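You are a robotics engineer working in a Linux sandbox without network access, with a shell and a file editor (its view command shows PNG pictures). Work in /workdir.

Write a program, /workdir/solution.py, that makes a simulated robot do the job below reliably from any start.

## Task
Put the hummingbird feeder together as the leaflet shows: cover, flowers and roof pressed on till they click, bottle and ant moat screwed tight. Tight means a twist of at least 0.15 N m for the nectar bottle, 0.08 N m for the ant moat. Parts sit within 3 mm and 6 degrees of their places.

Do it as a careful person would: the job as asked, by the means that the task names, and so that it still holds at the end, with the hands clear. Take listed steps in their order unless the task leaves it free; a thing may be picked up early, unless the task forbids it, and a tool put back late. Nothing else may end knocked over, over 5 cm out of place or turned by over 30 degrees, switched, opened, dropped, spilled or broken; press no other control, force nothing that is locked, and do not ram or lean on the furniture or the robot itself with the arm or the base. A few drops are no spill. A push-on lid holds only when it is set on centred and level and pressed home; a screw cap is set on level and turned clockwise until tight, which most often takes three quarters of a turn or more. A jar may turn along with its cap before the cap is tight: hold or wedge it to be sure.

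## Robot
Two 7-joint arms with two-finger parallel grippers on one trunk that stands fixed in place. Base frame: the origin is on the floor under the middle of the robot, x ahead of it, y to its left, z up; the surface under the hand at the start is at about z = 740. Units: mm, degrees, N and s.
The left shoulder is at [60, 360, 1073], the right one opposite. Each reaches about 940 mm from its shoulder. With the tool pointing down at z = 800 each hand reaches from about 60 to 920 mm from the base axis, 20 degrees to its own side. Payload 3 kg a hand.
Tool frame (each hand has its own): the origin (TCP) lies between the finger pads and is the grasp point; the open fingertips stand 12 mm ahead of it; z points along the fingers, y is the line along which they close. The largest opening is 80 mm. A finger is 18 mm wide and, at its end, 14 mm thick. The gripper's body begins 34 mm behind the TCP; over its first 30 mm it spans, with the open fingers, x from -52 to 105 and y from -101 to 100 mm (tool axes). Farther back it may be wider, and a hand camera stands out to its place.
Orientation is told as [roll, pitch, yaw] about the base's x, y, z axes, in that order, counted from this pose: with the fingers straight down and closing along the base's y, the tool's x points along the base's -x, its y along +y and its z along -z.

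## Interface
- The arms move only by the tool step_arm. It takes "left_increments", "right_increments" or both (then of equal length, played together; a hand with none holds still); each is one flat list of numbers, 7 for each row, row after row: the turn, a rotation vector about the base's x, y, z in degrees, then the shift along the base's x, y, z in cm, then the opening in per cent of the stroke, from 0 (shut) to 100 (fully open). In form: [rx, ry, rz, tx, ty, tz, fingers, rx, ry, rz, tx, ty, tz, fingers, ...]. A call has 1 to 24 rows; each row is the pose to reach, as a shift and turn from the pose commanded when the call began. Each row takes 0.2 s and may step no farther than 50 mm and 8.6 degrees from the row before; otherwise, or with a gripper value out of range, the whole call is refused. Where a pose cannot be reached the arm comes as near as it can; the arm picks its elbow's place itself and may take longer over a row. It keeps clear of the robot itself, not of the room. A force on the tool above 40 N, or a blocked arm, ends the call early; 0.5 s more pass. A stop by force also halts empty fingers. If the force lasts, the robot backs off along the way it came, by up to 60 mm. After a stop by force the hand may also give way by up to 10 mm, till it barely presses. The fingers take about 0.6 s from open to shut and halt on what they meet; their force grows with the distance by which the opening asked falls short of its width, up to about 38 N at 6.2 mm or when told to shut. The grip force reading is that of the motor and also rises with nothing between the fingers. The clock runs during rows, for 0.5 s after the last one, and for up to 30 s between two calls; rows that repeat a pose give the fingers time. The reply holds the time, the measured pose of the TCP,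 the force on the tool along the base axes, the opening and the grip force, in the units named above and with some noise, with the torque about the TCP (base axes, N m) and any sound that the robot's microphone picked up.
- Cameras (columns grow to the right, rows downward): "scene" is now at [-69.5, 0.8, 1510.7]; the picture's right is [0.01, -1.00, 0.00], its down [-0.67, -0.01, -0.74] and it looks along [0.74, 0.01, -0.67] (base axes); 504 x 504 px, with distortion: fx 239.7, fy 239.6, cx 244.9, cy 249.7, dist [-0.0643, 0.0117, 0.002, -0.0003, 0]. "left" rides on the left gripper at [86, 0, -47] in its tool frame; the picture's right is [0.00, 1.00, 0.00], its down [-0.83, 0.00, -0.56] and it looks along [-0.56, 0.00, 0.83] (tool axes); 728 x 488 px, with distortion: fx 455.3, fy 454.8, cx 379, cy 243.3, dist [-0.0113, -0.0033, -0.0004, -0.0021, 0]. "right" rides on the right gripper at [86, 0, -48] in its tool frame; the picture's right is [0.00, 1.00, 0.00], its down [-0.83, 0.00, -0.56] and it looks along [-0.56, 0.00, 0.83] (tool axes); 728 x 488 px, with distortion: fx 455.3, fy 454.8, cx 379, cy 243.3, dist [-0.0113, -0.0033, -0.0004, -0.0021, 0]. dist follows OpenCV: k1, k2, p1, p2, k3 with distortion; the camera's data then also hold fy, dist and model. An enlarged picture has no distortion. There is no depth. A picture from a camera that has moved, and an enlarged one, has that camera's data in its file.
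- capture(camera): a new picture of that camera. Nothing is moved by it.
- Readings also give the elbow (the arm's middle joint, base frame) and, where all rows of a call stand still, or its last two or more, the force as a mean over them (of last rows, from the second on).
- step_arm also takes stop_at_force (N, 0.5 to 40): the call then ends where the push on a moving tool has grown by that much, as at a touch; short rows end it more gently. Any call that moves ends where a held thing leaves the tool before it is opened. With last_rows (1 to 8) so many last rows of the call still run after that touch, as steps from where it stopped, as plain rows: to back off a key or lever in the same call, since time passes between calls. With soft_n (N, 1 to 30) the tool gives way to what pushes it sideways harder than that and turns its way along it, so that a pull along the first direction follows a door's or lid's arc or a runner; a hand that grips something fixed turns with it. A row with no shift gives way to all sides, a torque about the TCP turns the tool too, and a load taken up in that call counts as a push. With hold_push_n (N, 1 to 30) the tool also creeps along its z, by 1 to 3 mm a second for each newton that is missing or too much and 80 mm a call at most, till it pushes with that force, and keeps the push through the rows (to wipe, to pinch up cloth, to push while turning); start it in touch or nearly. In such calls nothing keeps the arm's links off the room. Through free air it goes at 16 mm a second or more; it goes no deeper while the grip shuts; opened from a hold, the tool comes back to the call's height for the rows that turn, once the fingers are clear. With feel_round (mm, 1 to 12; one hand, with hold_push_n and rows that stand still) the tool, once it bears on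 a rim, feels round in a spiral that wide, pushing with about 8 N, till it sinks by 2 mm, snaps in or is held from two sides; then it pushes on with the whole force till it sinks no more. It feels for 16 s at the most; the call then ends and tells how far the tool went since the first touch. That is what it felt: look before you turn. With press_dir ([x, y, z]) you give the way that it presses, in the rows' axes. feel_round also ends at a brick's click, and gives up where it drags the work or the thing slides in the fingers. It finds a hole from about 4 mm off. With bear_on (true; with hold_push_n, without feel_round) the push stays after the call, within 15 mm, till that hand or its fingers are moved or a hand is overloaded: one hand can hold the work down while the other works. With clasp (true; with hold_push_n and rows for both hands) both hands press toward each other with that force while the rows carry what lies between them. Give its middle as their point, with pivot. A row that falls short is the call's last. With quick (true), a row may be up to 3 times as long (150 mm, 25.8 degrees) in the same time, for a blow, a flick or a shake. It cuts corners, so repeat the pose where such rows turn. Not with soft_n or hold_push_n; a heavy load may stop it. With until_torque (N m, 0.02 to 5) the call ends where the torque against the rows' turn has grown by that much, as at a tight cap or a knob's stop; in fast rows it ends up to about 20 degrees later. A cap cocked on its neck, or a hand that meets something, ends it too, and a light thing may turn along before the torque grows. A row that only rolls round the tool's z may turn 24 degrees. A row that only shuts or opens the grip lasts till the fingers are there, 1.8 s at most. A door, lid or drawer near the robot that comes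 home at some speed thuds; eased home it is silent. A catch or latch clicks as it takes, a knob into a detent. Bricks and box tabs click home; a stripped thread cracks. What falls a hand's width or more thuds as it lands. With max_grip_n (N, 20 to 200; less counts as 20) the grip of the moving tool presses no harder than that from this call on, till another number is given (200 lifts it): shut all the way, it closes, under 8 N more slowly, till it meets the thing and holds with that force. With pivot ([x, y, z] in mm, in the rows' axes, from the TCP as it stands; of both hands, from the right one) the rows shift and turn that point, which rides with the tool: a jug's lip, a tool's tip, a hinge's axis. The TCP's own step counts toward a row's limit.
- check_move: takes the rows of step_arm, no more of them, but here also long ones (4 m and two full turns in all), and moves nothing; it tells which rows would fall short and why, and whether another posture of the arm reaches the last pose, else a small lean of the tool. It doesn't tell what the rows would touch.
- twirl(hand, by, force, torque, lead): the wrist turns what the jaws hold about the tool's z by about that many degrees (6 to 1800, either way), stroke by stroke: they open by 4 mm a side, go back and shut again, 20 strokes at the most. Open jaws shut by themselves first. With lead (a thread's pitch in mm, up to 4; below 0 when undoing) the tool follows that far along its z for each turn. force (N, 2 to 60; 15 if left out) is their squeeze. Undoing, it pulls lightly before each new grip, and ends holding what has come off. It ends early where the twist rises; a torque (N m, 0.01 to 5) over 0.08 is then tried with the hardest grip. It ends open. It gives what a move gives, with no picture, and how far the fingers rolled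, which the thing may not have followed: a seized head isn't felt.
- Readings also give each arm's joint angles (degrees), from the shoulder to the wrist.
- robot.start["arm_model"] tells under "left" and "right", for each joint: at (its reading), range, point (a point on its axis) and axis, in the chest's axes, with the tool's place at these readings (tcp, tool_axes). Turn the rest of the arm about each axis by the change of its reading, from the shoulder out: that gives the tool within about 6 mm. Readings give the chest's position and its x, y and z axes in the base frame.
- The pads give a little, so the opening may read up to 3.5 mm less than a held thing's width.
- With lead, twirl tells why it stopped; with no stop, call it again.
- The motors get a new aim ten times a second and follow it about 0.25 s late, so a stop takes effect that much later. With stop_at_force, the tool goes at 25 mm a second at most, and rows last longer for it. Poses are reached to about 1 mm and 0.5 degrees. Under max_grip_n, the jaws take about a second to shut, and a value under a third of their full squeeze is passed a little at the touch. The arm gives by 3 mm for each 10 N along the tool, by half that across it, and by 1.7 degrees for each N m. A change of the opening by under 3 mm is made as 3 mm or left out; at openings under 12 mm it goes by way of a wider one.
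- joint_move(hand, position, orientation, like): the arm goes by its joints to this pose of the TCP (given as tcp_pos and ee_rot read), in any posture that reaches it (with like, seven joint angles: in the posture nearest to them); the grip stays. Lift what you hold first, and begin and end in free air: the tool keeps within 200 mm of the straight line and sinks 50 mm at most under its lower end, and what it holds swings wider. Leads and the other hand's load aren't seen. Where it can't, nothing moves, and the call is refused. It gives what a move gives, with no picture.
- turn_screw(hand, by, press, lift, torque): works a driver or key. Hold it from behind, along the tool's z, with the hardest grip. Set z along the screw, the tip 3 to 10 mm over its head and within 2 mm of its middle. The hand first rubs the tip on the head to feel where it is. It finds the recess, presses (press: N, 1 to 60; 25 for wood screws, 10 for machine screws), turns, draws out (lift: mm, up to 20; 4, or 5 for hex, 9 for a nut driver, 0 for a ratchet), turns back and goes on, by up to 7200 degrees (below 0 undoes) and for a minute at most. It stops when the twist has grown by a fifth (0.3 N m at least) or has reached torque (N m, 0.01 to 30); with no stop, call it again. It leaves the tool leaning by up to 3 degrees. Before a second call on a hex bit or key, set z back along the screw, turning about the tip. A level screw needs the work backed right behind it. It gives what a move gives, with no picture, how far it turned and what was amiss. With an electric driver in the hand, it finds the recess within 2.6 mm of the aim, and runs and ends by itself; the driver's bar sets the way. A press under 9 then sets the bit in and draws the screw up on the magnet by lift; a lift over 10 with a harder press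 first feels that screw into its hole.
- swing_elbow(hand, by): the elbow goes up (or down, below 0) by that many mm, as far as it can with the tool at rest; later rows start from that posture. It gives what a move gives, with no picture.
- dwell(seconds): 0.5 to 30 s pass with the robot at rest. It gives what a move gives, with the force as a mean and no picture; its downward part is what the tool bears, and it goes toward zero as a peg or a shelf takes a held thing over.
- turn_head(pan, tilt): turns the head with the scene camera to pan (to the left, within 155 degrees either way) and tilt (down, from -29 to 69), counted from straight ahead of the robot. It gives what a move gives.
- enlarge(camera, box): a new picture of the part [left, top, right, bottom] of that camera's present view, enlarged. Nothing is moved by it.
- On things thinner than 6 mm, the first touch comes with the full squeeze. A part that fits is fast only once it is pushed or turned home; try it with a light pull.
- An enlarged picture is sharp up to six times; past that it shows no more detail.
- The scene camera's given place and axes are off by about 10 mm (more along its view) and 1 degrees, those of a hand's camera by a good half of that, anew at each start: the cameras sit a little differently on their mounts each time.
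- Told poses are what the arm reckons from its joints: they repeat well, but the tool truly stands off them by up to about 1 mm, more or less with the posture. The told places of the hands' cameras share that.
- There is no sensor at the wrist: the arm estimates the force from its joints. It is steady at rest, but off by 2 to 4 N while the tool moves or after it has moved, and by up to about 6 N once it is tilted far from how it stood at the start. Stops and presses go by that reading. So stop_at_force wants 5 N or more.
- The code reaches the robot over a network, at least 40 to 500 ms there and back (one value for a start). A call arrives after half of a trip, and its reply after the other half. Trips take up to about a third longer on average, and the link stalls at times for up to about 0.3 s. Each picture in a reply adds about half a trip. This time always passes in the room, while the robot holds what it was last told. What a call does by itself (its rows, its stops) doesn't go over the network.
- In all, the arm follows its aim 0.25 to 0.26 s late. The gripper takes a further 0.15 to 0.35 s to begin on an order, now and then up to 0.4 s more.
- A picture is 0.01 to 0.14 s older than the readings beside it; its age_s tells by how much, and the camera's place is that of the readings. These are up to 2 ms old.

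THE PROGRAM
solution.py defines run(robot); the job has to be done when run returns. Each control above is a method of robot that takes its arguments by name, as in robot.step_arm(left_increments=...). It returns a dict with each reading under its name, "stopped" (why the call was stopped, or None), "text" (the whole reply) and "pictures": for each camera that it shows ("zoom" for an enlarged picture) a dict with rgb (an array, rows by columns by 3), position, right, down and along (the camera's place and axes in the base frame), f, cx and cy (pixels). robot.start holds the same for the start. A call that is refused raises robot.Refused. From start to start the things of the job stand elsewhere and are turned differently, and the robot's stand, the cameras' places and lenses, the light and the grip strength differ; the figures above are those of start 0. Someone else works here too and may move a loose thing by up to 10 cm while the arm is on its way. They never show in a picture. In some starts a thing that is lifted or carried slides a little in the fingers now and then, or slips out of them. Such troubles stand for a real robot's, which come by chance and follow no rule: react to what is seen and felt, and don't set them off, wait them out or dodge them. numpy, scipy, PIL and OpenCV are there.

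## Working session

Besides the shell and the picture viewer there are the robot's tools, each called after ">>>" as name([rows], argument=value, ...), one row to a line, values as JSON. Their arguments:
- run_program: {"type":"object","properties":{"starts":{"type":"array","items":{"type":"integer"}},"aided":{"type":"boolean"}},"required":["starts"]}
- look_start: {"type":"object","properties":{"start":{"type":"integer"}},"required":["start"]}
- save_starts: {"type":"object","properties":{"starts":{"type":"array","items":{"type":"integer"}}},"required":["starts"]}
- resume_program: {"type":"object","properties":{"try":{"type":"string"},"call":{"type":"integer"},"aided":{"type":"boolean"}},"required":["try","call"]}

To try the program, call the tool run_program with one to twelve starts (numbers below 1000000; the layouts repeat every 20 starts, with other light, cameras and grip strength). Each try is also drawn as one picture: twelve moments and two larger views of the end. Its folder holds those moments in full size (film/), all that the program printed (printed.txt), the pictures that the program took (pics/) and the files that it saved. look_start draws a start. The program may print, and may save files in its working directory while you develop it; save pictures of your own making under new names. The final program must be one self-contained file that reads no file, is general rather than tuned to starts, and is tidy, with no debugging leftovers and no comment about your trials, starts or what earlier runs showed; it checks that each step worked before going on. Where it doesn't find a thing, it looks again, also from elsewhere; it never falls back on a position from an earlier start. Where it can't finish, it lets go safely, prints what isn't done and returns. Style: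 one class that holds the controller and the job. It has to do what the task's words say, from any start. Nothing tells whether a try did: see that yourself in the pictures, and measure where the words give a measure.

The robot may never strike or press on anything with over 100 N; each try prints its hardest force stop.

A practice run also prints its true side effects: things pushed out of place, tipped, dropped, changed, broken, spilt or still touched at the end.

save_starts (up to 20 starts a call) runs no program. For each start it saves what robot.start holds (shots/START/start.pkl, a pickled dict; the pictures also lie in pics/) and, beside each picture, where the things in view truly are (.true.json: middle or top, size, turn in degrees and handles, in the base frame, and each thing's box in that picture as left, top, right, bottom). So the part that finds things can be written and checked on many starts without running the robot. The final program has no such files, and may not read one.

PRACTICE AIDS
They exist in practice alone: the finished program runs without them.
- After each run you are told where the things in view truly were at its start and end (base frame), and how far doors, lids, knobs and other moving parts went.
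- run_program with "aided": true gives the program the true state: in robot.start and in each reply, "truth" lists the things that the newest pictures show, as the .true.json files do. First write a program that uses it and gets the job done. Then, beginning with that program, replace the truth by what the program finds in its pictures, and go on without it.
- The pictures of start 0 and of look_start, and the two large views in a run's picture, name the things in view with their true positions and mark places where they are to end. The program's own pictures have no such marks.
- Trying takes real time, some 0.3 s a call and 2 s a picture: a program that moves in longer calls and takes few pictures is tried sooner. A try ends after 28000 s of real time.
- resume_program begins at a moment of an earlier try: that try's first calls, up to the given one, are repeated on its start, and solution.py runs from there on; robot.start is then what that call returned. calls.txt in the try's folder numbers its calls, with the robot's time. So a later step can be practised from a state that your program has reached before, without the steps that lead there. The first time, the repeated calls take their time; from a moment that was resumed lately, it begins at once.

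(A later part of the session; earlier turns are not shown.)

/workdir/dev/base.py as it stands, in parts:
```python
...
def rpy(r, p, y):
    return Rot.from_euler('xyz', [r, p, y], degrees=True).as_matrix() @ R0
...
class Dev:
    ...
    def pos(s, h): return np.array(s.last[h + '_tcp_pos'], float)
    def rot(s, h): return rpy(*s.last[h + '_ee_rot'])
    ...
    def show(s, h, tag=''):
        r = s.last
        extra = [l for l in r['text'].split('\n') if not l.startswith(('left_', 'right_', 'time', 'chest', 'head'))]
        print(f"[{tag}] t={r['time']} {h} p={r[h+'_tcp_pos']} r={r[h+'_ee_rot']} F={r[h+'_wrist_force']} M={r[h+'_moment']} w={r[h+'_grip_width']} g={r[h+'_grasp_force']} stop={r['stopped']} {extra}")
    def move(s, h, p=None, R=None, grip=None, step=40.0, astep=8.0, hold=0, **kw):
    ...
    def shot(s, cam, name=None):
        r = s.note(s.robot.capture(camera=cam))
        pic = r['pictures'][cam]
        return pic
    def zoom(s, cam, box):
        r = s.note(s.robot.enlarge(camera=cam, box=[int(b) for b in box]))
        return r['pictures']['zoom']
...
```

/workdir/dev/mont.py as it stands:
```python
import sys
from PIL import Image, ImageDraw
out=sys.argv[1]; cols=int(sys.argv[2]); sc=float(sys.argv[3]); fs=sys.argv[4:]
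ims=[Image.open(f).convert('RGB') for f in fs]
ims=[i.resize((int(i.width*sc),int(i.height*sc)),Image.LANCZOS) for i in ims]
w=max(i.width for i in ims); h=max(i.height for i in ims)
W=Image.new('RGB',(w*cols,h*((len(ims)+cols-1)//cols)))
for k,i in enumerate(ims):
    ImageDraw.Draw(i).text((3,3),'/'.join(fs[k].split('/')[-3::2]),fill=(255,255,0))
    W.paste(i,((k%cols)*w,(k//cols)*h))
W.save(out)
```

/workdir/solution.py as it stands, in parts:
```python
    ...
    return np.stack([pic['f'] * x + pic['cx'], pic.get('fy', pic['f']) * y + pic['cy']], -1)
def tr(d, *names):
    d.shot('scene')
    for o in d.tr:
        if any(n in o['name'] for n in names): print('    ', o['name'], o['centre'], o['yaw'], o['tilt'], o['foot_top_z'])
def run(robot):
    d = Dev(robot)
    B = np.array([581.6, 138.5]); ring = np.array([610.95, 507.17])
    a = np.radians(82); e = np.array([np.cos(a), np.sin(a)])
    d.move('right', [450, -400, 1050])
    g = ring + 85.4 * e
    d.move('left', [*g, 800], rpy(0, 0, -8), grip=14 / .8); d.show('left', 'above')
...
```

>>> run_program(starts=[17], aided=true)

```text
start 17: the program ran to its end; ended at 44 s after 34 calls; force stops 1, the hardest at 47 N; side effects: none; picture: runs/007_start17/film.png
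truly, at the start (base frame, mm): feeder basin middle [581.0, 138.0, 757.0], turned -156.0 degrees; perch ring middle [611.0, 507.0, 757.0], turned -98.0 degrees; neck washer middle [521.0, 373.0, 754.0], turned -98.0 degrees; feeder cover middle [663.0, -51.0, 762.0], turned -90.0 degrees; feeder flower middle [536.0, -14.0, 759.0], turned -90.0 degrees; feeder flower middle [524.0, -92.0, 756.0], turned -13.0 degrees; feeder flower middle [379.0, -22.0, 752.0], turned 154.0 degrees; feeder flower middle [523.0, -193.0, 756.0], turned 13.0 degrees; feeder flower middle [535.0, -238.0, 759.0], turned 2.0 degrees; nectar bottle middle [677.0, -161.0, 808.0], turned -90.0 degrees; copper roof middle [645.0, 356.0, 769.0], turned -98.0 degrees; ant moat middle [617.0, -231.0, 775.0], turned -90.0 degrees; flower tray middle [617.0, -126.0, 751.0], turned -90.0 degrees; perch tray middle [604.0, 462.0, 748.0], turned -98.0 degrees
truly, at the end (base frame, mm): feeder basin middle [580.0, 133.0, 757.0], turned -154.0 degrees; perch ring middle [580.0, 132.0, 756.0], turned -97.0 degrees; neck washer middle [521.0, 373.0, 754.0], turned -98.0 degrees; feeder cover middle [663.0, -51.0, 762.0], turned -90.0 degrees; feeder flower middle [536.0, -14.0, 759.0], turned -90.0 degrees; feeder flower middle [524.0, -92.0, 756.0], turned -13.0 degrees; feeder flower middle [379.0, -22.0, 752.0], turned 154.0 degrees; feeder flower middle [523.0, -193.0, 756.0], turned 13.0 degrees; feeder flower middle [535.0, -238.0, 759.0], turned 2.0 degrees; nectar bottle middle [677.0, -162.0, 808.0], turned -90.0 degrees; copper roof middle [645.0, 356.0, 769.0], turned -98.0 degrees; ant moat middle [617.0, -231.0, 775.0], turned -90.0 degrees; perch tray middle [604.0, 462.0, 748.0],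 turned -98.0 degrees; flower tray middle [617.0, -126.0, 751.0], turned -90.0 degrees; feeder leaflet middle [918.0, 52.0, 873.0], turned -84.0 degrees
", 'stops so far: 1, the hardest at 47 N']
[lift] t=29.3 right p=[662.0, -50.5, 849.4] r=[0.0, -0.2, 0.0] F=[-0.3, 0.1, -0.1] M=[0.07, -0.01, -0.07] w=0.0 g=33.1 stop=None ["right joints allow a turn about the tool's z of: [120.0, -270.0]", 'stops so far: 1, the hardest at 47 N']
     feeder cover [663.0, -51.0, 762.0] -90.0 0 [744.0, 780.0]
[over] t=32.9 right p=[581.7, 139.0, 811.8] r=[0.0, -0.2, 0.0] F=[-0.8, 0.1, 0.5] M=[0.12, 0.07, 0.08] w=0.0 g=33.0 stop=None ["right joints allow a turn about the tool's z of: [90.0, -280.0]", 'stops so far: 1, the hardest at 47 N']
     feeder basin [581.0, 138.0, 757.0] -156.0 0 [740.0, 774.0]
     feeder cover [663.0, -51.0, 762.0] -90.0 0 [744.0, 780.0]
[touch] t=36.2 right p=[581.4, 138.8, 789.7] r=[0.0, -0.2, 0.0] F=[-0.2, -0.2, -0.4] M=[-0.06, 0.26, 0.18] w=0.0 g=32.6 stop=None ["right joints allow a turn about the tool's z of: [90.0, -280.0]", 'stops so far: 1, the hardest at 47 N']
[press] t=38.8 right p=[583.5, 140.6, 763.7] r=[0.3, -0.4, 0.0] F=[-3.7, -4.9, 27.3] M=[-0.09, 0.41, -0.12] w=0.0 g=33.0 stop=None ["right joints allow a turn about the tool's z of: [90.0, -280.0]", 'stops so far: 1, the hardest at 47 N']
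time: 38.8
left_tcp_pos: [559.6, 299.6, 950.6]
left_ee_rot: [0.2, 0.2, 0.3]
left_wrist_force: [-0.3, -0.3, 0.3]
left_mean force: [-0.45, -0.42, 0.26]
left_moment: [-0.09, 0.16, -0.22]
left_grip_width: 13.4
left_grasp_force: 0.1
left_joint angles: [9.5, 2.6, -2.5, 135.0, -0.1, 42.8, 7.3]
left_elbow: [156.0, 347.9, 1385.0]
right_tcp_pos: [583.5, 140.6, 763.7]
right_ee_rot: [0.3, -0.4, 0.0]
right_wrist_force: [-3.7, -4.9, 27.3]
right_mean force: [-2.34, -2.81, 13.75]
right_moment: [-0.09, 0.41, -0.12]
right_grip_width: 0.0
right_grasp_force: 33.0
right_joint angles: [37.0, 55.7, 8.5, 80.0, -10.1, 44.5, 49.0]
right_elbow: [298.1, -165.0, 1184.0]
right joints allow a turn about the tool's z of: [90.0, -280.0]
chest position: [-0.6, -0.3, 1073.2]
chest axes: [[1.0, 0.0, 0.0006], [0.0, 1.0, 0.0002], [-0.0006, -0.0002, 1.0]]
head pan, tilt: [10.4, 56.1]
stops so far: 1, the hardest at 47 N
[open] t=40.8 right p=[584.6, 140.5, 763.7] r=[0.0, -0.3, 0.0] F=[0.3, -0.6, 2.5] M=[-0.06, 0.12, 0.01] w=56.0 g=0.2 stop=None ["right joints allow a turn about the tool's z of: [90.0, -280.0]", 'stops so far: 1, the hardest at 47 N']
     feeder basin [580.0, 133.0, 757.0] -154.0 0 [740.0, 774.0]
     perch ring [580.0, 132.0, 756.0] -97.0 0 [751.0, 762.0]
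     feeder cover [663.0, -51.0, 762.0] -90.0 0 [744.0, 780.0]
```

```bash
cd /workdir; cat > dev/last.sh <<'E'
#!/bin/bash
r=$(ls -d /workdir/runs/* | tail -1); echo $r
sed -e 's/"\(left\|right\) joints allow a turn about the tool.s z of: /"roll/' $r/printed.txt | grep -v '^\(left_\|right_\|chest\|head\|time\)' | cut -c1-${1:-400}
E
chmod +x dev/last.sh; dev/last.sh; cd $(ls -d runs/* | tail -1); python3 ../../dev/mont.py ../../pics/a.png 3 0.8 $(ls pics/*left.png pics/*right.png | tail -n +3)
```

```text
/workdir/runs/007_start17
[above] t=4.5 left p=[623.3, 592.2, 799.9] r=[-0.2, -0.1, -7.8] F=[-0.2, -0.6, 1.7] M=[0.02, 0.07, -0.05] w=13.4 g=0.2 stop=None ["roll[210.0, -180.0]"]
[down] t=6.5 left p=[623.2, 592.1, 765.1] r=[-0.1, -0.2, -7.7] F=[-0.6, -0.7, 1.7] M=[0.02, -0.02, -0.19] w=13.4 g=0.1 stop=None ["roll[210.0, -180.0]"]
[shut] t=8.0 left p=[623.1, 592.2, 765.1] r=[-0.1, -0.2, -8.2] F=[-0.7, -0.3, 1.9] M=[0.03, -0.06, -0.3] w=6.4 g=43.9 stop=None ["roll[210.0, -180.0]"]
[lift] t=9.7 left p=[622.8, 591.9, 829.8] r=[-0.1, -0.1, -8.2] F=[0.6, 1.1, -1.4] M=[0.0, 0.1, -0.18] w=6.4 g=44.3 stop=None ["roll[210.0, -180.0]"]
     perch ring [611.0, 508.0, 822.0] -98.0 0 [816.0, 828.0]
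[over] t=12.8 left p=[592.8, 222.2, 829.4] r=[0.0, -0.1, -8.1] F=[0.0, 1.1, 0.1] M=[-0.05, 0.16, -0.07] w=6.4 g=44.4 stop=None ["roll[250.0, -150.0]"]
[over] t=14.0 left p=[593.5, 221.8, 791.6] r=[0.0, -0.2, -8.2] F=[-1.1, 0.9, 0.6] M=[0.05, 0.08, -0.1] w=6.4 g=43.5 stop=None ["roll[250.0, -150.0]"]
     feeder basin [581.0, 138.0, 757.0] -156.0 0 [740.0, 774.0]
     perch ring [581.0, 138.0, 784.0] -98.0 0 [778.0, 790.0]
[set] t=16.9 left p=[593.3, 222.0, 764.2] r=[-0.1, -0.2, -8.2] F=[0.2, 0.5, 1.0] M=[0.02, 0.05, -0.06] w=6.4 g=43.8 stop=stopped in row 8 (left hand): the force on the tool changed by as much as was asked; the commanded pose now lies on the row's line, as far along as the tool got ["roll[260.0, -150.0]", "stopped in row 8 (left hand): the force on the tool changed by as much as was asked; the comm
[open] t=18.1 left p=[593.4, 222.0, 764.2] r=[-0.1, -0.2, -8.2] F=[0.2, 0.6, 0.9] M=[-0.01, 0.05, -0.06] w=13.4 g=0.0 stop=None ["roll[260.0, -150.0]"]
[up] t=19.8 left p=[592.7, 222.3, 830.1] r=[-0.1, -0.2, -8.2] F=[0.1, 0.5, -0.3] M=[0.06, 0.11, -0.23] w=13.4 g=0.1 stop=None ["roll[250.0, -150.0]"]
     feeder basin [581.0, 138.0, 757.0] -156.0 0 [740.0, 774.0]
     perch ring [581.0, 137.0, 756.0] -98.0 0 [751.0, 762.0]
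[above] t=25.6 right p=[662.3, -49.3, 837.9] r=[-0.3, -0.1, 0.1] F=[-1.7, 0.4, 1.8] M=[-0.18, 0.0, 0.08] w=56.0 g=0.1 stop=stopped in row 3 (right hand): the force on the tool passed its limit at 47 N (the readings are from after the stop); the commanded pose is now the measured one ["roll[120.0, -270.0]", 'stops so far: 1, the hardest at 47 N', 'stopped in row 3 (right hand): the force on the too
[down] t=26.8 right p=[662.6, -49.1, 837.5] r=[-0.6, -0.3, 0.0] F=[-1.7, 0.4, 1.3] M=[0.07, -0.03, -0.1] w=56.0 g=0.1 stop=stopped in row 3 (right hand): the force on the tool changed by as much as was asked; the commanded pose now lies on the row's line, as far along as the tool got ["roll[120.0, -270.0]", 'stops so far: 1, the hardest at 47 N', "stopped in row 3 (right hand): the force on the to
[shut] t=28.5 right p=[662.6, -48.8, 838.1] r=[-0.2, -0.2, 0.0] F=[0.1, 0.2, 2.2] M=[-0.08, 0.14, 0.07] w=0.0 g=33.1 stop=None ["roll[120.0, -270.0]", 'stops so far: 1, the hardest at 47 N']
[lift] t=29.3 right p=[662.0, -50.5, 849.4] r=[0.0, -0.2, 0.0] F=[-0.3, 0.1, -0.1] M=[0.07, -0.01, -0.07] w=0.0 g=33.1 stop=None ["roll[120.0, -270.0]", 'stops so far: 1, the hardest at 47 N']
     feeder cover [663.0, -51.0, 762.0] -90.0 0 [744.0, 780.0]
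[over] t=32.9 right p=[581.7, 139.0, 811.8] r=[0.0, -0.2, 0.0] F=[-0.8, 0.1, 0.5] M=[0.12, 0.07, 0.08] w=0.0 g=33.0 stop=None ["roll[90.0, -280.0]", 'stops so far: 1, the hardest at 47 N']
     feeder basin [581.0, 138.0, 757.0] -156.0 0 [740.0, 774.0]
     feeder cover [663.0, -51.0, 762.0] -90.0 0 [744.0, 780.0]
[touch] t=36.2 right p=[581.4, 138.8, 789.7] r=[0.0, -0.2, 0.0] F=[-0.2, -0.2, -0.4] M=[-0.06, 0.26, 0.18] w=0.0 g=32.6 stop=None ["roll[90.0, -280.0]", 'stops so far: 1, the hardest at 47 N']
[press] t=38.8 right p=[583.5, 140.6, 763.7] r=[0.3, -0.4, 0.0] F=[-3.7, -4.9, 27.3] M=[-0.09, 0.41, -0.12] w=0.0 g=33.0 stop=None ["roll[90.0, -280.0]", 'stops so far: 1, the hardest at 47 N']
right joints allow a turn about the tool's z of: [90.0, -280.0]
stops so far: 1, the hardest at 47 N
[open] t=40.8 right p=[584.6, 140.5, 763.7] r=[0.0, -0.3, 0.0] F=[0.3, -0.6, 2.5] M=[-0.06, 0.12, 0.01] w=56.0 g=0.2 stop=None ["roll[90.0, -280.0]", 'stops so far: 1, the hardest at 47 N']
     feeder basin [580.0, 133.0, 757.0] -154.0 0 [740.0, 774.0]
     perch ring [580.0, 132.0, 756.0] -97.0 0 [751.0, 762.0]
     feeder cover [663.0, -51.0, 762.0] -90.0 0 [744.0, 780.0]
```

View /workdir/pics/a.png

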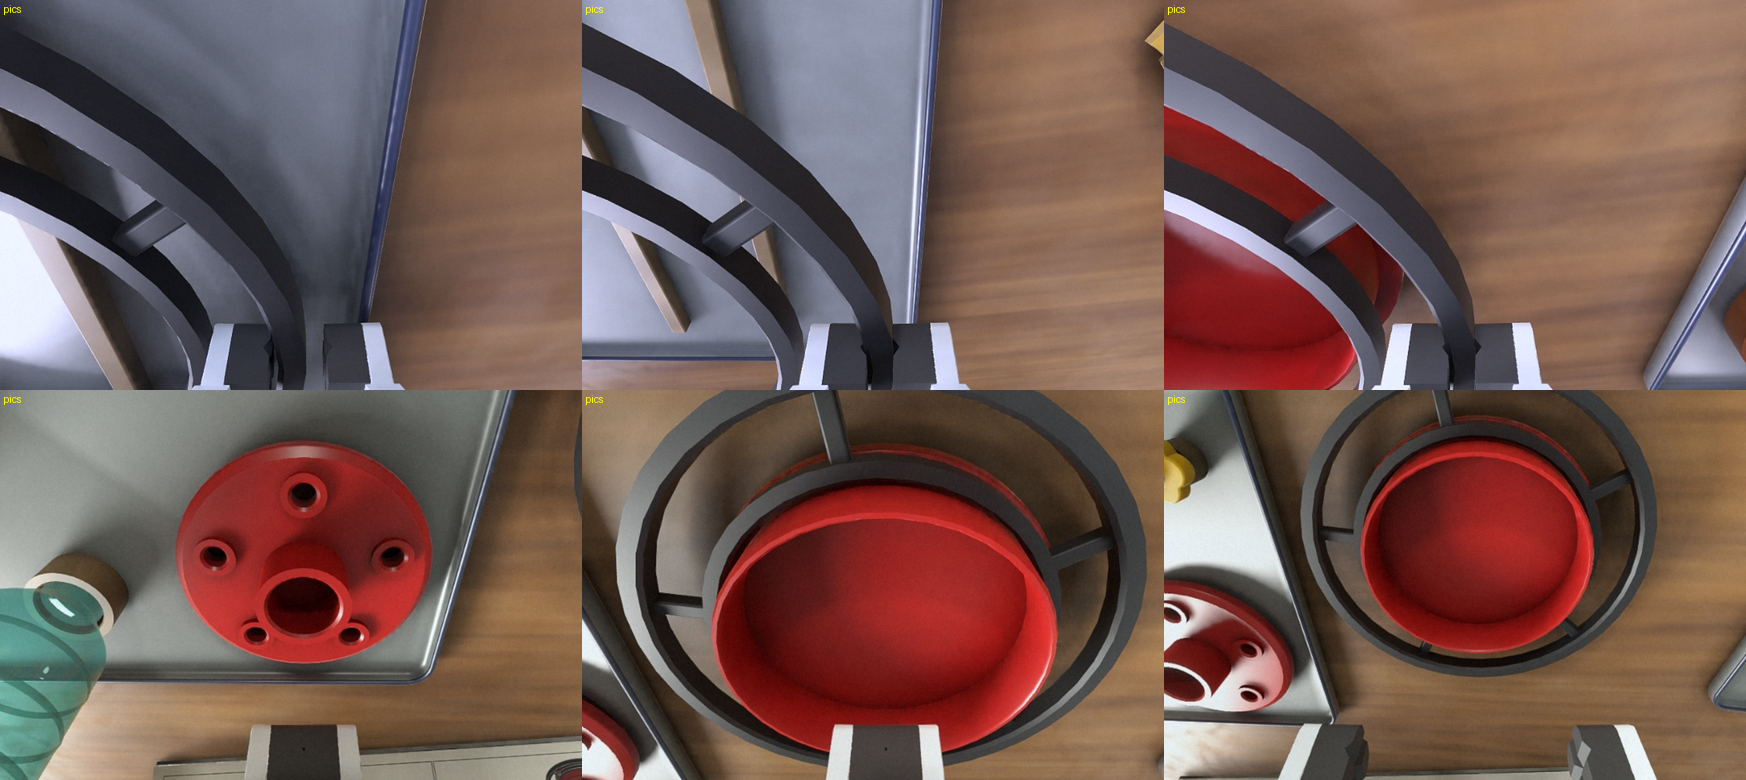

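```bash
cd /workdir; cat runs/007_start17/calls.txt | head -20 | tr '\n' ';'; python3 - <<'E'
s=open('dev/base.py').read()
s=s.replace("""        extra = [l for l in r['text'].split('\\n') if not l.startswith(('left_', 'right_', 'time', 'chest', 'head'))]""",
"""        extra = [l[:260] for l in r['text'].split('\\n') if not l.startswith(('left_', 'right_', 'time', 'chest', 'head', 'left joints', 'right joints', 'stops so'))]""")
s=s.replace(" stop={r['stopped']} {extra}"," {extra}")
s+='''
def tr(d, *names):
    d.shot('scene')
    for o in d.tr:
        if any(n in o['name'] for n in names): print('    ', o['name'], o['centre'], o['yaw'], o['tilt'], o['foot_top_z'])
def trh(d, h, *names):
    d.shot(h)
    for o in d.tr:
        if any(n in o['name'] for n in names): print('    ', o['name'], o['centre'], o['yaw'], o['tilt'], o['foot_top_z'])
'''
open('dev/base.py','w').write(s)
E
cat > dev/e5.py <<'E'
def run(robot):
    d = Dev(robot)
    d.move('left', [430, 230, 950], rpy(0, 0, 0), grip=40)
    B = np.array([581.6, 138.3])
    # pictures of the left gripper with the right camera
    d.move('right', [430, -200, 1050], rpy(0, 0, 90))
    R = Rot.from_euler('z', 90, degrees=True).as_matrix() @ rpy(0, -56, 0)
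    d.move('right', np.array([430, -150, 990]) - R @ [86, 0, -47.], R); d.show('right')
    P = [(d.shot('right'), d.pos('left'), d.rot('left'))]
    d.move('left', R=rpy(0, 0, -90))
    P += [(d.shot('right'), d.pos('left'), d.rot('left'))]
    P += [(d.zoom('right', [279, 120, 479, 254]), d.pos('left'), d.rot('left'))]
    pickle.dump(P, open('grip.pkl', 'wb'))
    d.move('left', [500, 420, 1000], rpy(0, 0, 0))
    d.move('right', [450, -200, 1000], rpy(0,0,0))
    C = np.array([661.9, -50.4])
    d.move('right', [*C, 900], rpy(0,0,-90), grip=70)
    d.move('right', [*C, 800]); d.show('right', 'above')
    d.move('right', [*C, 773], step=5, stop_at_force=8); d.show('right', 'down')
    d.move('right', grip=0); d.show('right', 'shut')
    d.move('right', [*C, 850], step=15); d.show('right', 'lift'); trh(d, 'right', 'cover')
    d.move('right', [*B, 850]); d.move('right', [*B, 812], step=15); d.show('right', 'over'); trh(d, 'right', 'cover', 'basin')
    d.move('right', [*B, 790], step=2, stop_at_force=6); d.show('right', 'touch'); trh(d, 'right', 'cover', 'basin')
    d.move('right', hold=9, hold_push_n=28); d.show('right', 'press')
    d.move('right', grip=70); d.show('right', 'open')
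    d.move('right', [*B, 900], step=15); trh(d, 'right', 'cover', 'basin', 'ring')
E
cat dev/base.py dev/e5.py > solution.py
```

```text
1 1.6 s step_arm;2 4.5 s step_arm;3 6.5 s step_arm;4 6.7 s capture;5 8.0 s step_arm;6 9.7 s step_arm;7 9.8 s capture;8 10.1 s capture;9 12.8 s step_arm;10 14.0 s step_arm;11 14.2 s capture;12 14.4 s capture;13 16.9 s step_arm;14 18.1 s step_arm;15 19.8 s step_arm;16 21.2 s step_arm;17 21.4 s capture;18 24.3 s step_arm;19 25.6 s step_arm;20 26.8 s step_arm;
```

>>> resume_program(try="runs/007_start17", call=17, aided=true)

```text
start 17: the program ran to its end; ended at 62 s after 24 calls; force stops 0; side effects: none; picture: runs/008_start17/film.png
truly, at the start (base frame, mm): feeder basin middle [581.0, 138.0, 757.0], turned -156.0 degrees; perch ring middle [611.0, 507.0, 757.0], turned -98.0 degrees; neck washer middle [521.0, 373.0, 754.0], turned -98.0 degrees; feeder cover middle [663.0, -51.0, 762.0], turned -90.0 degrees; feeder flower middle [536.0, -14.0, 759.0], turned -90.0 degrees; feeder flower middle [524.0, -92.0, 756.0], turned -13.0 degrees; feeder flower middle [379.0, -22.0, 752.0], turned 154.0 degrees; feeder flower middle [523.0, -193.0, 756.0], turned 13.0 degrees; feeder flower middle [535.0, -238.0, 759.0], turned 2.0 degrees; nectar bottle middle [677.0, -161.0, 808.0], turned -90.0 degrees; copper roof middle [645.0, 356.0, 769.0], turned -98.0 degrees; ant moat middle [617.0, -231.0, 775.0], turned -90.0 degrees; flower tray middle [617.0, -126.0, 751.0], turned -90.0 degrees; perch tray middle [604.0, 462.0, 748.0], turned -98.0 degrees
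truly, at the end (base frame, mm): feeder basin middle [582.0, 138.0, 757.0], turned -156.0 degrees; perch ring middle [582.0, 137.0, 756.0], turned -98.0 degrees; neck washer middle [521.0, 373.0, 754.0], turned -98.0 degrees; feeder cover middle [582.0, 138.0, 786.0], turned -90.0 degrees; feeder flower middle [536.0, -14.0, 759.0], turned -90.0 degrees; feeder flower middle [524.0, -92.0, 756.0], turned -13.0 degrees; feeder flower middle [379.0, -22.0, 752.0], turned 154.0 degrees; nectar bottle middle [677.0, -161.0, 808.0], turned -90.0 degrees; copper roof middle [645.0, 356.0, 769.0], turned -98.0 degrees; perch tray middle [604.0, 462.0, 748.0], turned -98.0 degrees; flower tray middle [617.0, -126.0, 751.0], turned -90.0 degrees; feeder leaflet middle [918.0, 52.0, 873.0], turned -84.0 degrees
[] t=28.2 right p=[430.3, -62.5, 1034.6] r=[0.1, -55.8, 90.0] F=[-1.7, -1.3, 2.0] M=[-0.1, -0.04, -0.05] w=79.9 g=0.0 []
[above] t=43.0 right p=[661.6, -50.6, 800.3] r=[-0.1, 0.2, -90.0] F=[0.4, 0.2, 0.8] M=[-0.04, 0.27, 0.14] w=56.0 g=0.1 []
[down] t=44.9 right p=[662.0, -50.5, 773.6] r=[-0.2, 0.1, -90.0] F=[-1.1, -1.2, 2.1] M=[0.08, 0.12, 0.1] w=56.0 g=0.6 []
[shut] t=46.6 right p=[662.1, -50.1, 773.6] r=[-0.2, 0.1, -90.0] F=[0.1, -1.1, 3.9] M=[0.06, 0.16, 0.11] w=39.1 g=43.7 []
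[lift] t=48.5 right p=[661.5, -50.8, 849.8] r=[-0.2, 0.1, -90.0] F=[-1.0, 1.0, 0.0] M=[-0.21, 0.0, -0.25] w=39.1 g=44.1 []
     feeder cover [661.0, -51.0, 838.0] -90.0 0 [820.0, 856.0]
[over] t=51.8 right p=[581.8, 137.9, 812.5] r=[0.2, 0.2, -90.0] F=[0.7, 0.1, 0.1] M=[-0.06, 0.3, 0.02] w=39.1 g=43.9 []
     feeder basin [581.0, 138.0, 757.0] -156.0 0 [740.0, 774.0]
     feeder cover [581.0, 137.0, 801.0] -90.0 0 [782.0, 819.0]
[touch] t=54.5 right p=[581.9, 138.5, 799.1] r=[0.1, 0.1, -90.0] F=[-1.2, -0.4, 1.6] M=[-0.06, 0.11, 0.09] w=39.1 g=44.2 ["stopped in row 9 (right hand): the force on the tool changed by as much as was asked; the commanded pose now lies on the row's line, as far along as the tool got"]
     feeder basin [582.0, 137.0, 757.0] -156.0 0 [740.0, 774.0]
     feeder cover [582.0, 138.0, 787.0] -90.0 0 [769.0, 806.0]
[press] t=57.4 right p=[582.8, 139.0, 797.8] r=[0.0, 0.3, -90.0] F=[-5.1, -4.7, 26.6] M=[-0.31, 0.54, 0.1] w=39.1 g=44.1 ['heard: snap']
[open] t=59.4 right p=[582.6, 138.9, 797.9] r=[-0.1, 0.3, -89.9] F=[0.0, 0.8, 0.7] M=[-0.22, 0.14, -0.09] w=56.0 g=0.1 []
     feeder basin [582.0, 138.0, 757.0] -156.0 0 [740.0, 774.0]
     perch ring [582.0, 137.0, 756.0] -98.0 0 [751.0, 762.0]
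     feeder cover [582.0, 138.0, 786.0] -90.0 0 [768.0, 804.0]
```

```bash
cd /workdir; dev/last.sh; cd $(ls -d runs/* | tail -1); ls pics | grep png; python3 ../../dev/mont.py ../../pics/a.png 3 0.8 $(ls pics/*left.png pics/*right.png pics/*zoom.png | sort | tail -n 7)
```

```text
/workdir/runs/008_start17
[] t=28.2 right p=[430.3, -62.5, 1034.6] r=[0.1, -55.8, 90.0] F=[-1.7, -1.3, 2.0] M=[-0.1, -0.04, -0.05] w=79.9 g=0.0 []
[above] t=43.0 right p=[661.6, -50.6, 800.3] r=[-0.1, 0.2, -90.0] F=[0.4, 0.2, 0.8] M=[-0.04, 0.27, 0.14] w=56.0 g=0.1 []
[down] t=44.9 right p=[662.0, -50.5, 773.6] r=[-0.2, 0.1, -90.0] F=[-1.1, -1.2, 2.1] M=[0.08, 0.12, 0.1] w=56.0 g=0.6 []
[shut] t=46.6 right p=[662.1, -50.1, 773.6] r=[-0.2, 0.1, -90.0] F=[0.1, -1.1, 3.9] M=[0.06, 0.16, 0.11] w=39.1 g=43.7 []
[lift] t=48.5 right p=[661.5, -50.8, 849.8] r=[-0.2, 0.1, -90.0] F=[-1.0, 1.0, 0.0] M=[-0.21, 0.0, -0.25] w=39.1 g=44.1 []
     feeder cover [661.0, -51.0, 838.0] -90.0 0 [820.0, 856.0]
[over] t=51.8 right p=[581.8, 137.9, 812.5] r=[0.2, 0.2, -90.0] F=[0.7, 0.1, 0.1] M=[-0.06, 0.3, 0.02] w=39.1 g=43.9 []
     feeder basin [581.0, 138.0, 757.0] -156.0 0 [740.0, 774.0]
     feeder cover [581.0, 137.0, 801.0] -90.0 0 [782.0, 819.0]
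[touch] t=54.5 right p=[581.9, 138.5, 799.1] r=[0.1, 0.1, -90.0] F=[-1.2, -0.4, 1.6] M=[-0.06, 0.11, 0.09] w=39.1 g=44.2 ["stopped in row 9 (right hand): the force on the tool changed by as much as was asked; the commanded pose now lies on the row's line, as far along as the tool got"]
     feeder basin [582.0, 137.0, 757.0] -156.0 0 [740.0, 774.0]
     feeder cover [582.0, 138.0, 787.0] -90.0 0 [769.0, 806.0]
[press] t=57.4 right p=[582.8, 139.0, 797.8] r=[0.0, 0.3, -90.0] F=[-5.1, -4.7, 26.6] M=[-0.31, 0.54, 0.1] w=39.1 g=44.1 ['heard: snap']
[open] t=59.4 right p=[582.6, 138.9, 797.9] r=[-0.1, 0.3, -89.9] F=[0.0, 0.8, 0.7] M=[-0.22, 0.14, -0.09] w=56.0 g=0.1 []
     feeder basin [582.0, 138.0, 757.0] -156.0 0 [740.0, 774.0]
     perch ring [582.0, 137.0, 756.0] -98.0 0 [751.0, 762.0]
     feeder cover [582.0, 138.0, 786.0] -90.0 0 [768.0, 804.0]
021_scene.png
026_right.png
028_right.png
029_zoom.png
040_right.png
043_right.png
046_right.png
051_right.pngls: cannot access 'pics/*left.png': No such file or directory
```

View /workdir/pics/a.png

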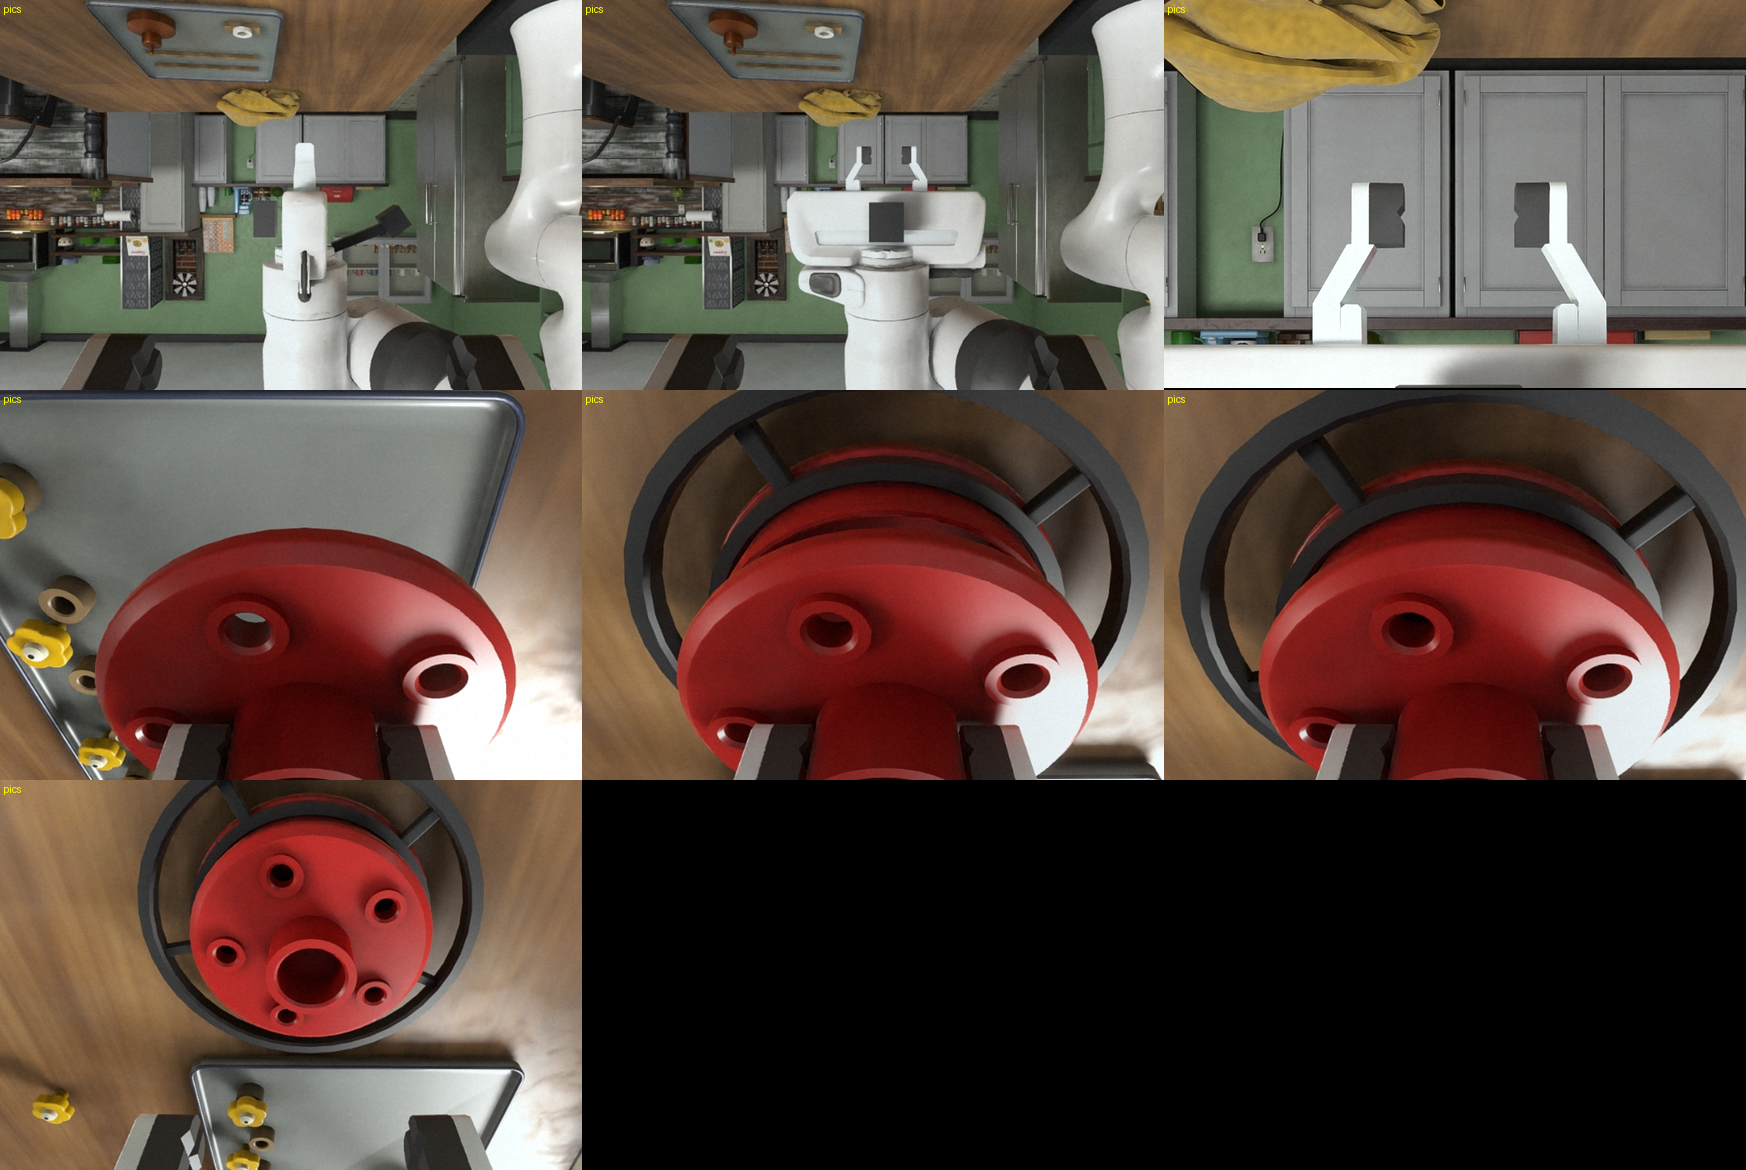

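```bash
cd /workdir
cat > dev/e6.py <<'E'
def run(robot):
    d = Dev(robot)
    B = np.array([582.3, 138.6])
    def flower(p, z, yaw, pa):
        h = 'right'
        d.move(h, [*d.pos(h)[:2], 900])
        d.move(h, [*p, 900], rpy(0, 0, yaw), grip=50)
        d.move(h, [*p, z + 50])
        d.move(h, [*p, z + 22], step=5, stop_at_force=8); d.show(h, 'down')
        d.move(h, grip=0); d.show(h, 'shut')
        d.move(h, [*p, 840], step=15); d.show(h, 'lift'); trh(d, h, 'flower')
        q = B + 38.5 * np.array([np.cos(np.radians(pa)), np.sin(np.radians(pa))])
        y = (pa + 90) % 180 - 90
        d.move(h, [*q, 840], rpy(0, 0, y)); d.move(h, [*q, 815], step=15); d.show(h, 'over'); d.shot(h)
        d.move(h, [*q, 792], step=2, stop_at_force=6); d.show(h, 'touch'); trh(d, h, 'flower')
        d.move(h, hold=9, hold_push_n=26); d.show(h, 'press')
        d.move(h, grip=45); d.show(h, 'open')
        d.move(h, [*q, 870], step=15); trh(d, h, 'flower', 'basin')
    flower([378.5, -21.5], 740, 154 - 90 - 72, 180)
    flower([535.3, -13.5], 747, 0, 252)
    d.move('right', [450, -250, 1000], rpy(0,0,0))
    h = 'left'; W = [521.1, 373.6]
    d.move(h, [*W, 850], rpy(0, 0, -8), grip=50); d.move(h, [*W, 766.5], step=10); d.show(h, 'down')
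    d.move(h, grip=0); d.show(h, 'shut')
    d.move(h, [*W, 850], step=15); trh(d, h, 'washer')
    d.move(h, [*B, 850]); d.move(h, [*B, 825], step=15); d.shot(h)
    d.move(h, [*B, 810], step=2, stop_at_force=6); d.show(h, 'touch'); trh(d, h, 'washer')
    d.move(h, grip=50); d.show(h, 'open')
    d.move(h, [*(B + [50, 0]), 900], step=15); trh(d, h, 'washer')
    d.move(h, [500, 420, 1000], rpy(0, 0, 0))
    h = 'right'; P = [676.5, -160.9]
    d.move(h, [*P, 950], rpy(0, 0, 0), grip=100); d.move(h, [*P, 850], step=15); d.show(h, 'down')
    d.move(h, grip=0); d.show(h, 'shut')
    d.move(h, [*P, 950], step=15); d.show(h, 'lift'); trh(d, h, 'bottle')
    d.move(h, [*B, 950], rpy(0, 0, 120)); d.move(h, [*B, 920], step=15); d.show(h, 'over'); trh(d, h, 'bottle')
    d.move(h, [*B, 885], step=2, stop_at_force=6); d.show(h, 'touch'); trh(d, h, 'bottle', 'basin')
E
cat dev/base.py dev/e6.py > solution.py; tail -1 runs/008_start17/calls.txt
```

```text
41 61.6 s capture
```

>>> resume_program(try="runs/008_start17", call=41, aided=true)

```text
start 17: the program ran to its end; ended at 145 s after 57 calls; force stops 0; side effects: feeder bottle is still touched; picture: runs/009_start17/film.png
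truly, at the start (base frame, mm): feeder basin middle [581.0, 138.0, 757.0], turned -156.0 degrees; perch ring middle [611.0, 507.0, 757.0], turned -98.0 degrees; neck washer middle [521.0, 373.0, 754.0], turned -98.0 degrees; feeder cover middle [663.0, -51.0, 762.0], turned -90.0 degrees; feeder flower middle [536.0, -14.0, 759.0], turned -90.0 degrees; feeder flower middle [524.0, -92.0, 756.0], turned -13.0 degrees; feeder flower middle [379.0, -22.0, 752.0], turned 154.0 degrees; feeder flower middle [523.0, -193.0, 756.0], turned 13.0 degrees; feeder flower middle [535.0, -238.0, 759.0], turned 2.0 degrees; nectar bottle middle [677.0, -161.0, 808.0], turned -90.0 degrees; copper roof middle [645.0, 356.0, 769.0], turned -98.0 degrees; ant moat middle [617.0, -231.0, 775.0], turned -90.0 degrees; flower tray middle [617.0, -126.0, 751.0], turned -90.0 degrees; perch tray middle [604.0, 462.0, 748.0], turned -98.0 degrees
truly, at the end (base frame, mm): feeder basin middle [584.0, 140.0, 757.0], turned -156.0 degrees; perch ring middle [584.0, 140.0, 756.0], turned -98.0 degrees; neck washer middle [584.0, 139.0, 785.0], turned -107.0 degrees; feeder cover middle [584.0, 140.0, 786.0], turned -90.0 degrees; feeder flower middle [572.0, 102.0, 790.0], turned -18.0 degrees; feeder flower middle [522.0, -104.0, 755.0], turned -5.0 degrees; feeder flower middle [545.0, 141.0, 790.0], turned 165.0 degrees; feeder flower middle [522.0, -193.0, 756.0], turned 7.0 degrees; feeder flower middle [535.0, -239.0, 759.0], turned 2.0 degrees; nectar bottle middle [578.0, 139.0, 868.0], turned 30.0 degrees; copper roof middle [645.0, 356.0, 769.0], turned -98.0 degrees; ant moat middle [617.0, -233.0, 775.0], turned -90.0 degrees; perch tray middle [604.0, 462.0, 748.0], turned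 -98.0 degrees; flower tray middle [617.0, -127.0, 751.0], turned -90.0 degrees; feeder leaflet middle [918.0, 52.0, 873.0], turned -84.0 degrees
, -4.1, 27.1] M=[0.15, 0.54, -0.13] w=29.5 g=44.3 []
[open] t=105.1 right p=[571.3, 102.4, 795.0] r=[-0.3, -0.3, 72.2] F=[0.1, 0.0, -0.4] M=[-0.06, 0.15, -0.05] w=35.6 g=0.1 []
     feeder basin [584.0, 141.0, 757.0] -156.0 0 [740.0, 774.0]
     feeder flower [572.0, 103.0, 790.0] -18.0 0 [777.0, 802.0]
     feeder flower [523.0, -104.0, 755.0] -5.0 49 [736.0, 773.0]
     feeder flower [545.0, 141.0, 790.0] 165.0 0 [777.0, 802.0]
     feeder flower [523.0, -193.0, 756.0] 7.0 0 [744.0, 768.0]
     feeder flower [536.0, -239.0, 759.0] 2.0 0 [747.0, 771.0]
     flower tray [618.0, -127.0, 751.0] -90.0 0 [740.0, 762.0]
[down] t=113.9 left p=[521.2, 373.3, 766.4] r=[0.0, -0.2, -7.8] F=[-0.9, 0.0, 0.5] M=[0.05, 0.02, 0.04] w=40.5 g=0.1 []
[shut] t=115.3 left p=[521.1, 373.4, 766.2] r=[0.0, -0.2, -7.8] F=[-1.0, 0.1, 0.2] M=[-0.03, 0.03, -0.01] w=16.0 g=44.1 []
     neck washer [521.0, 374.0, 838.0] -98.0 0 [836.0, 841.0]
[touch] t=123.0 left p=[582.8, 138.1, 816.4] r=[0.1, 0.0, -8.1] F=[-0.9, -0.1, 0.5] M=[0.06, -0.02, -0.16] w=15.8 g=44.0 ["stopped in row 8 (left hand): the force on the tool changed by as much as was asked; the commanded pose now lies on the row's line, as far along as the tool got"]
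     neck washer [584.0, 138.0, 805.0] -107.0 2 [802.0, 808.0]
[open] t=124.5 left p=[582.8, 138.0, 816.4] r=[0.1, -0.1, -8.1] F=[-0.9, -0.2, 0.2] M=[0.07, -0.02, -0.16] w=39.9 g=0.0 []
     neck washer [584.0, 139.0, 785.0] -107.0 0 [782.0, 787.0]
[down] t=133.5 right p=[675.5, -162.5, 838.4] r=[0.0, 0.4, 0.0] F=[-0.1, 1.2, 6.2] M=[0.05, -0.08, 0.06] w=79.9 g=0.0 []
[shut] t=135.3 right p=[675.5, -163.0, 838.4] r=[0.0, 0.4, 0.2] F=[-0.8, 0.1, 7.4] M=[-0.19, 0.03, -0.02] w=56.0 g=44.4 []
[lift] t=137.4 right p=[674.4, -163.0, 934.8] r=[-0.2, 0.8, 0.2] F=[0.4, -0.1, -1.6] M=[-0.13, 0.14, 0.04] w=56.0 g=44.2 []
     nectar bottle [677.0, -163.0, 905.0] -89.0 1 [840.0, 969.0]
[over] t=142.6 right p=[579.9, 136.4, 904.7] r=[-0.5, 0.6, 119.6] F=[-1.1, 0.3, -1.8] M=[0.07, 0.01, -0.03] w=56.0 g=44.0 []
     nectar bottle [578.0, 139.0, 874.0] 30.0 1 [810.0, 939.0]
[touch] t=144.7 right p=[579.9, 136.6, 898.6] r=[-0.4, 0.6, 119.6] F=[-1.1, -0.5, 0.0] M=[0.17, -0.01, 0.07] w=56.0 g=43.8 ["stopped in row 6 (right hand): the force on the tool changed by as much as was asked; the commanded pose now lies on the row's line, as far along as the tool got"]
     feeder basin [584.0, 140.0, 757.0] -156.0 0 [740.0, 774.0]
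     nectar bottle [578.0, 139.0, 868.0] 30.0 1 [804.0, 933.0]
```

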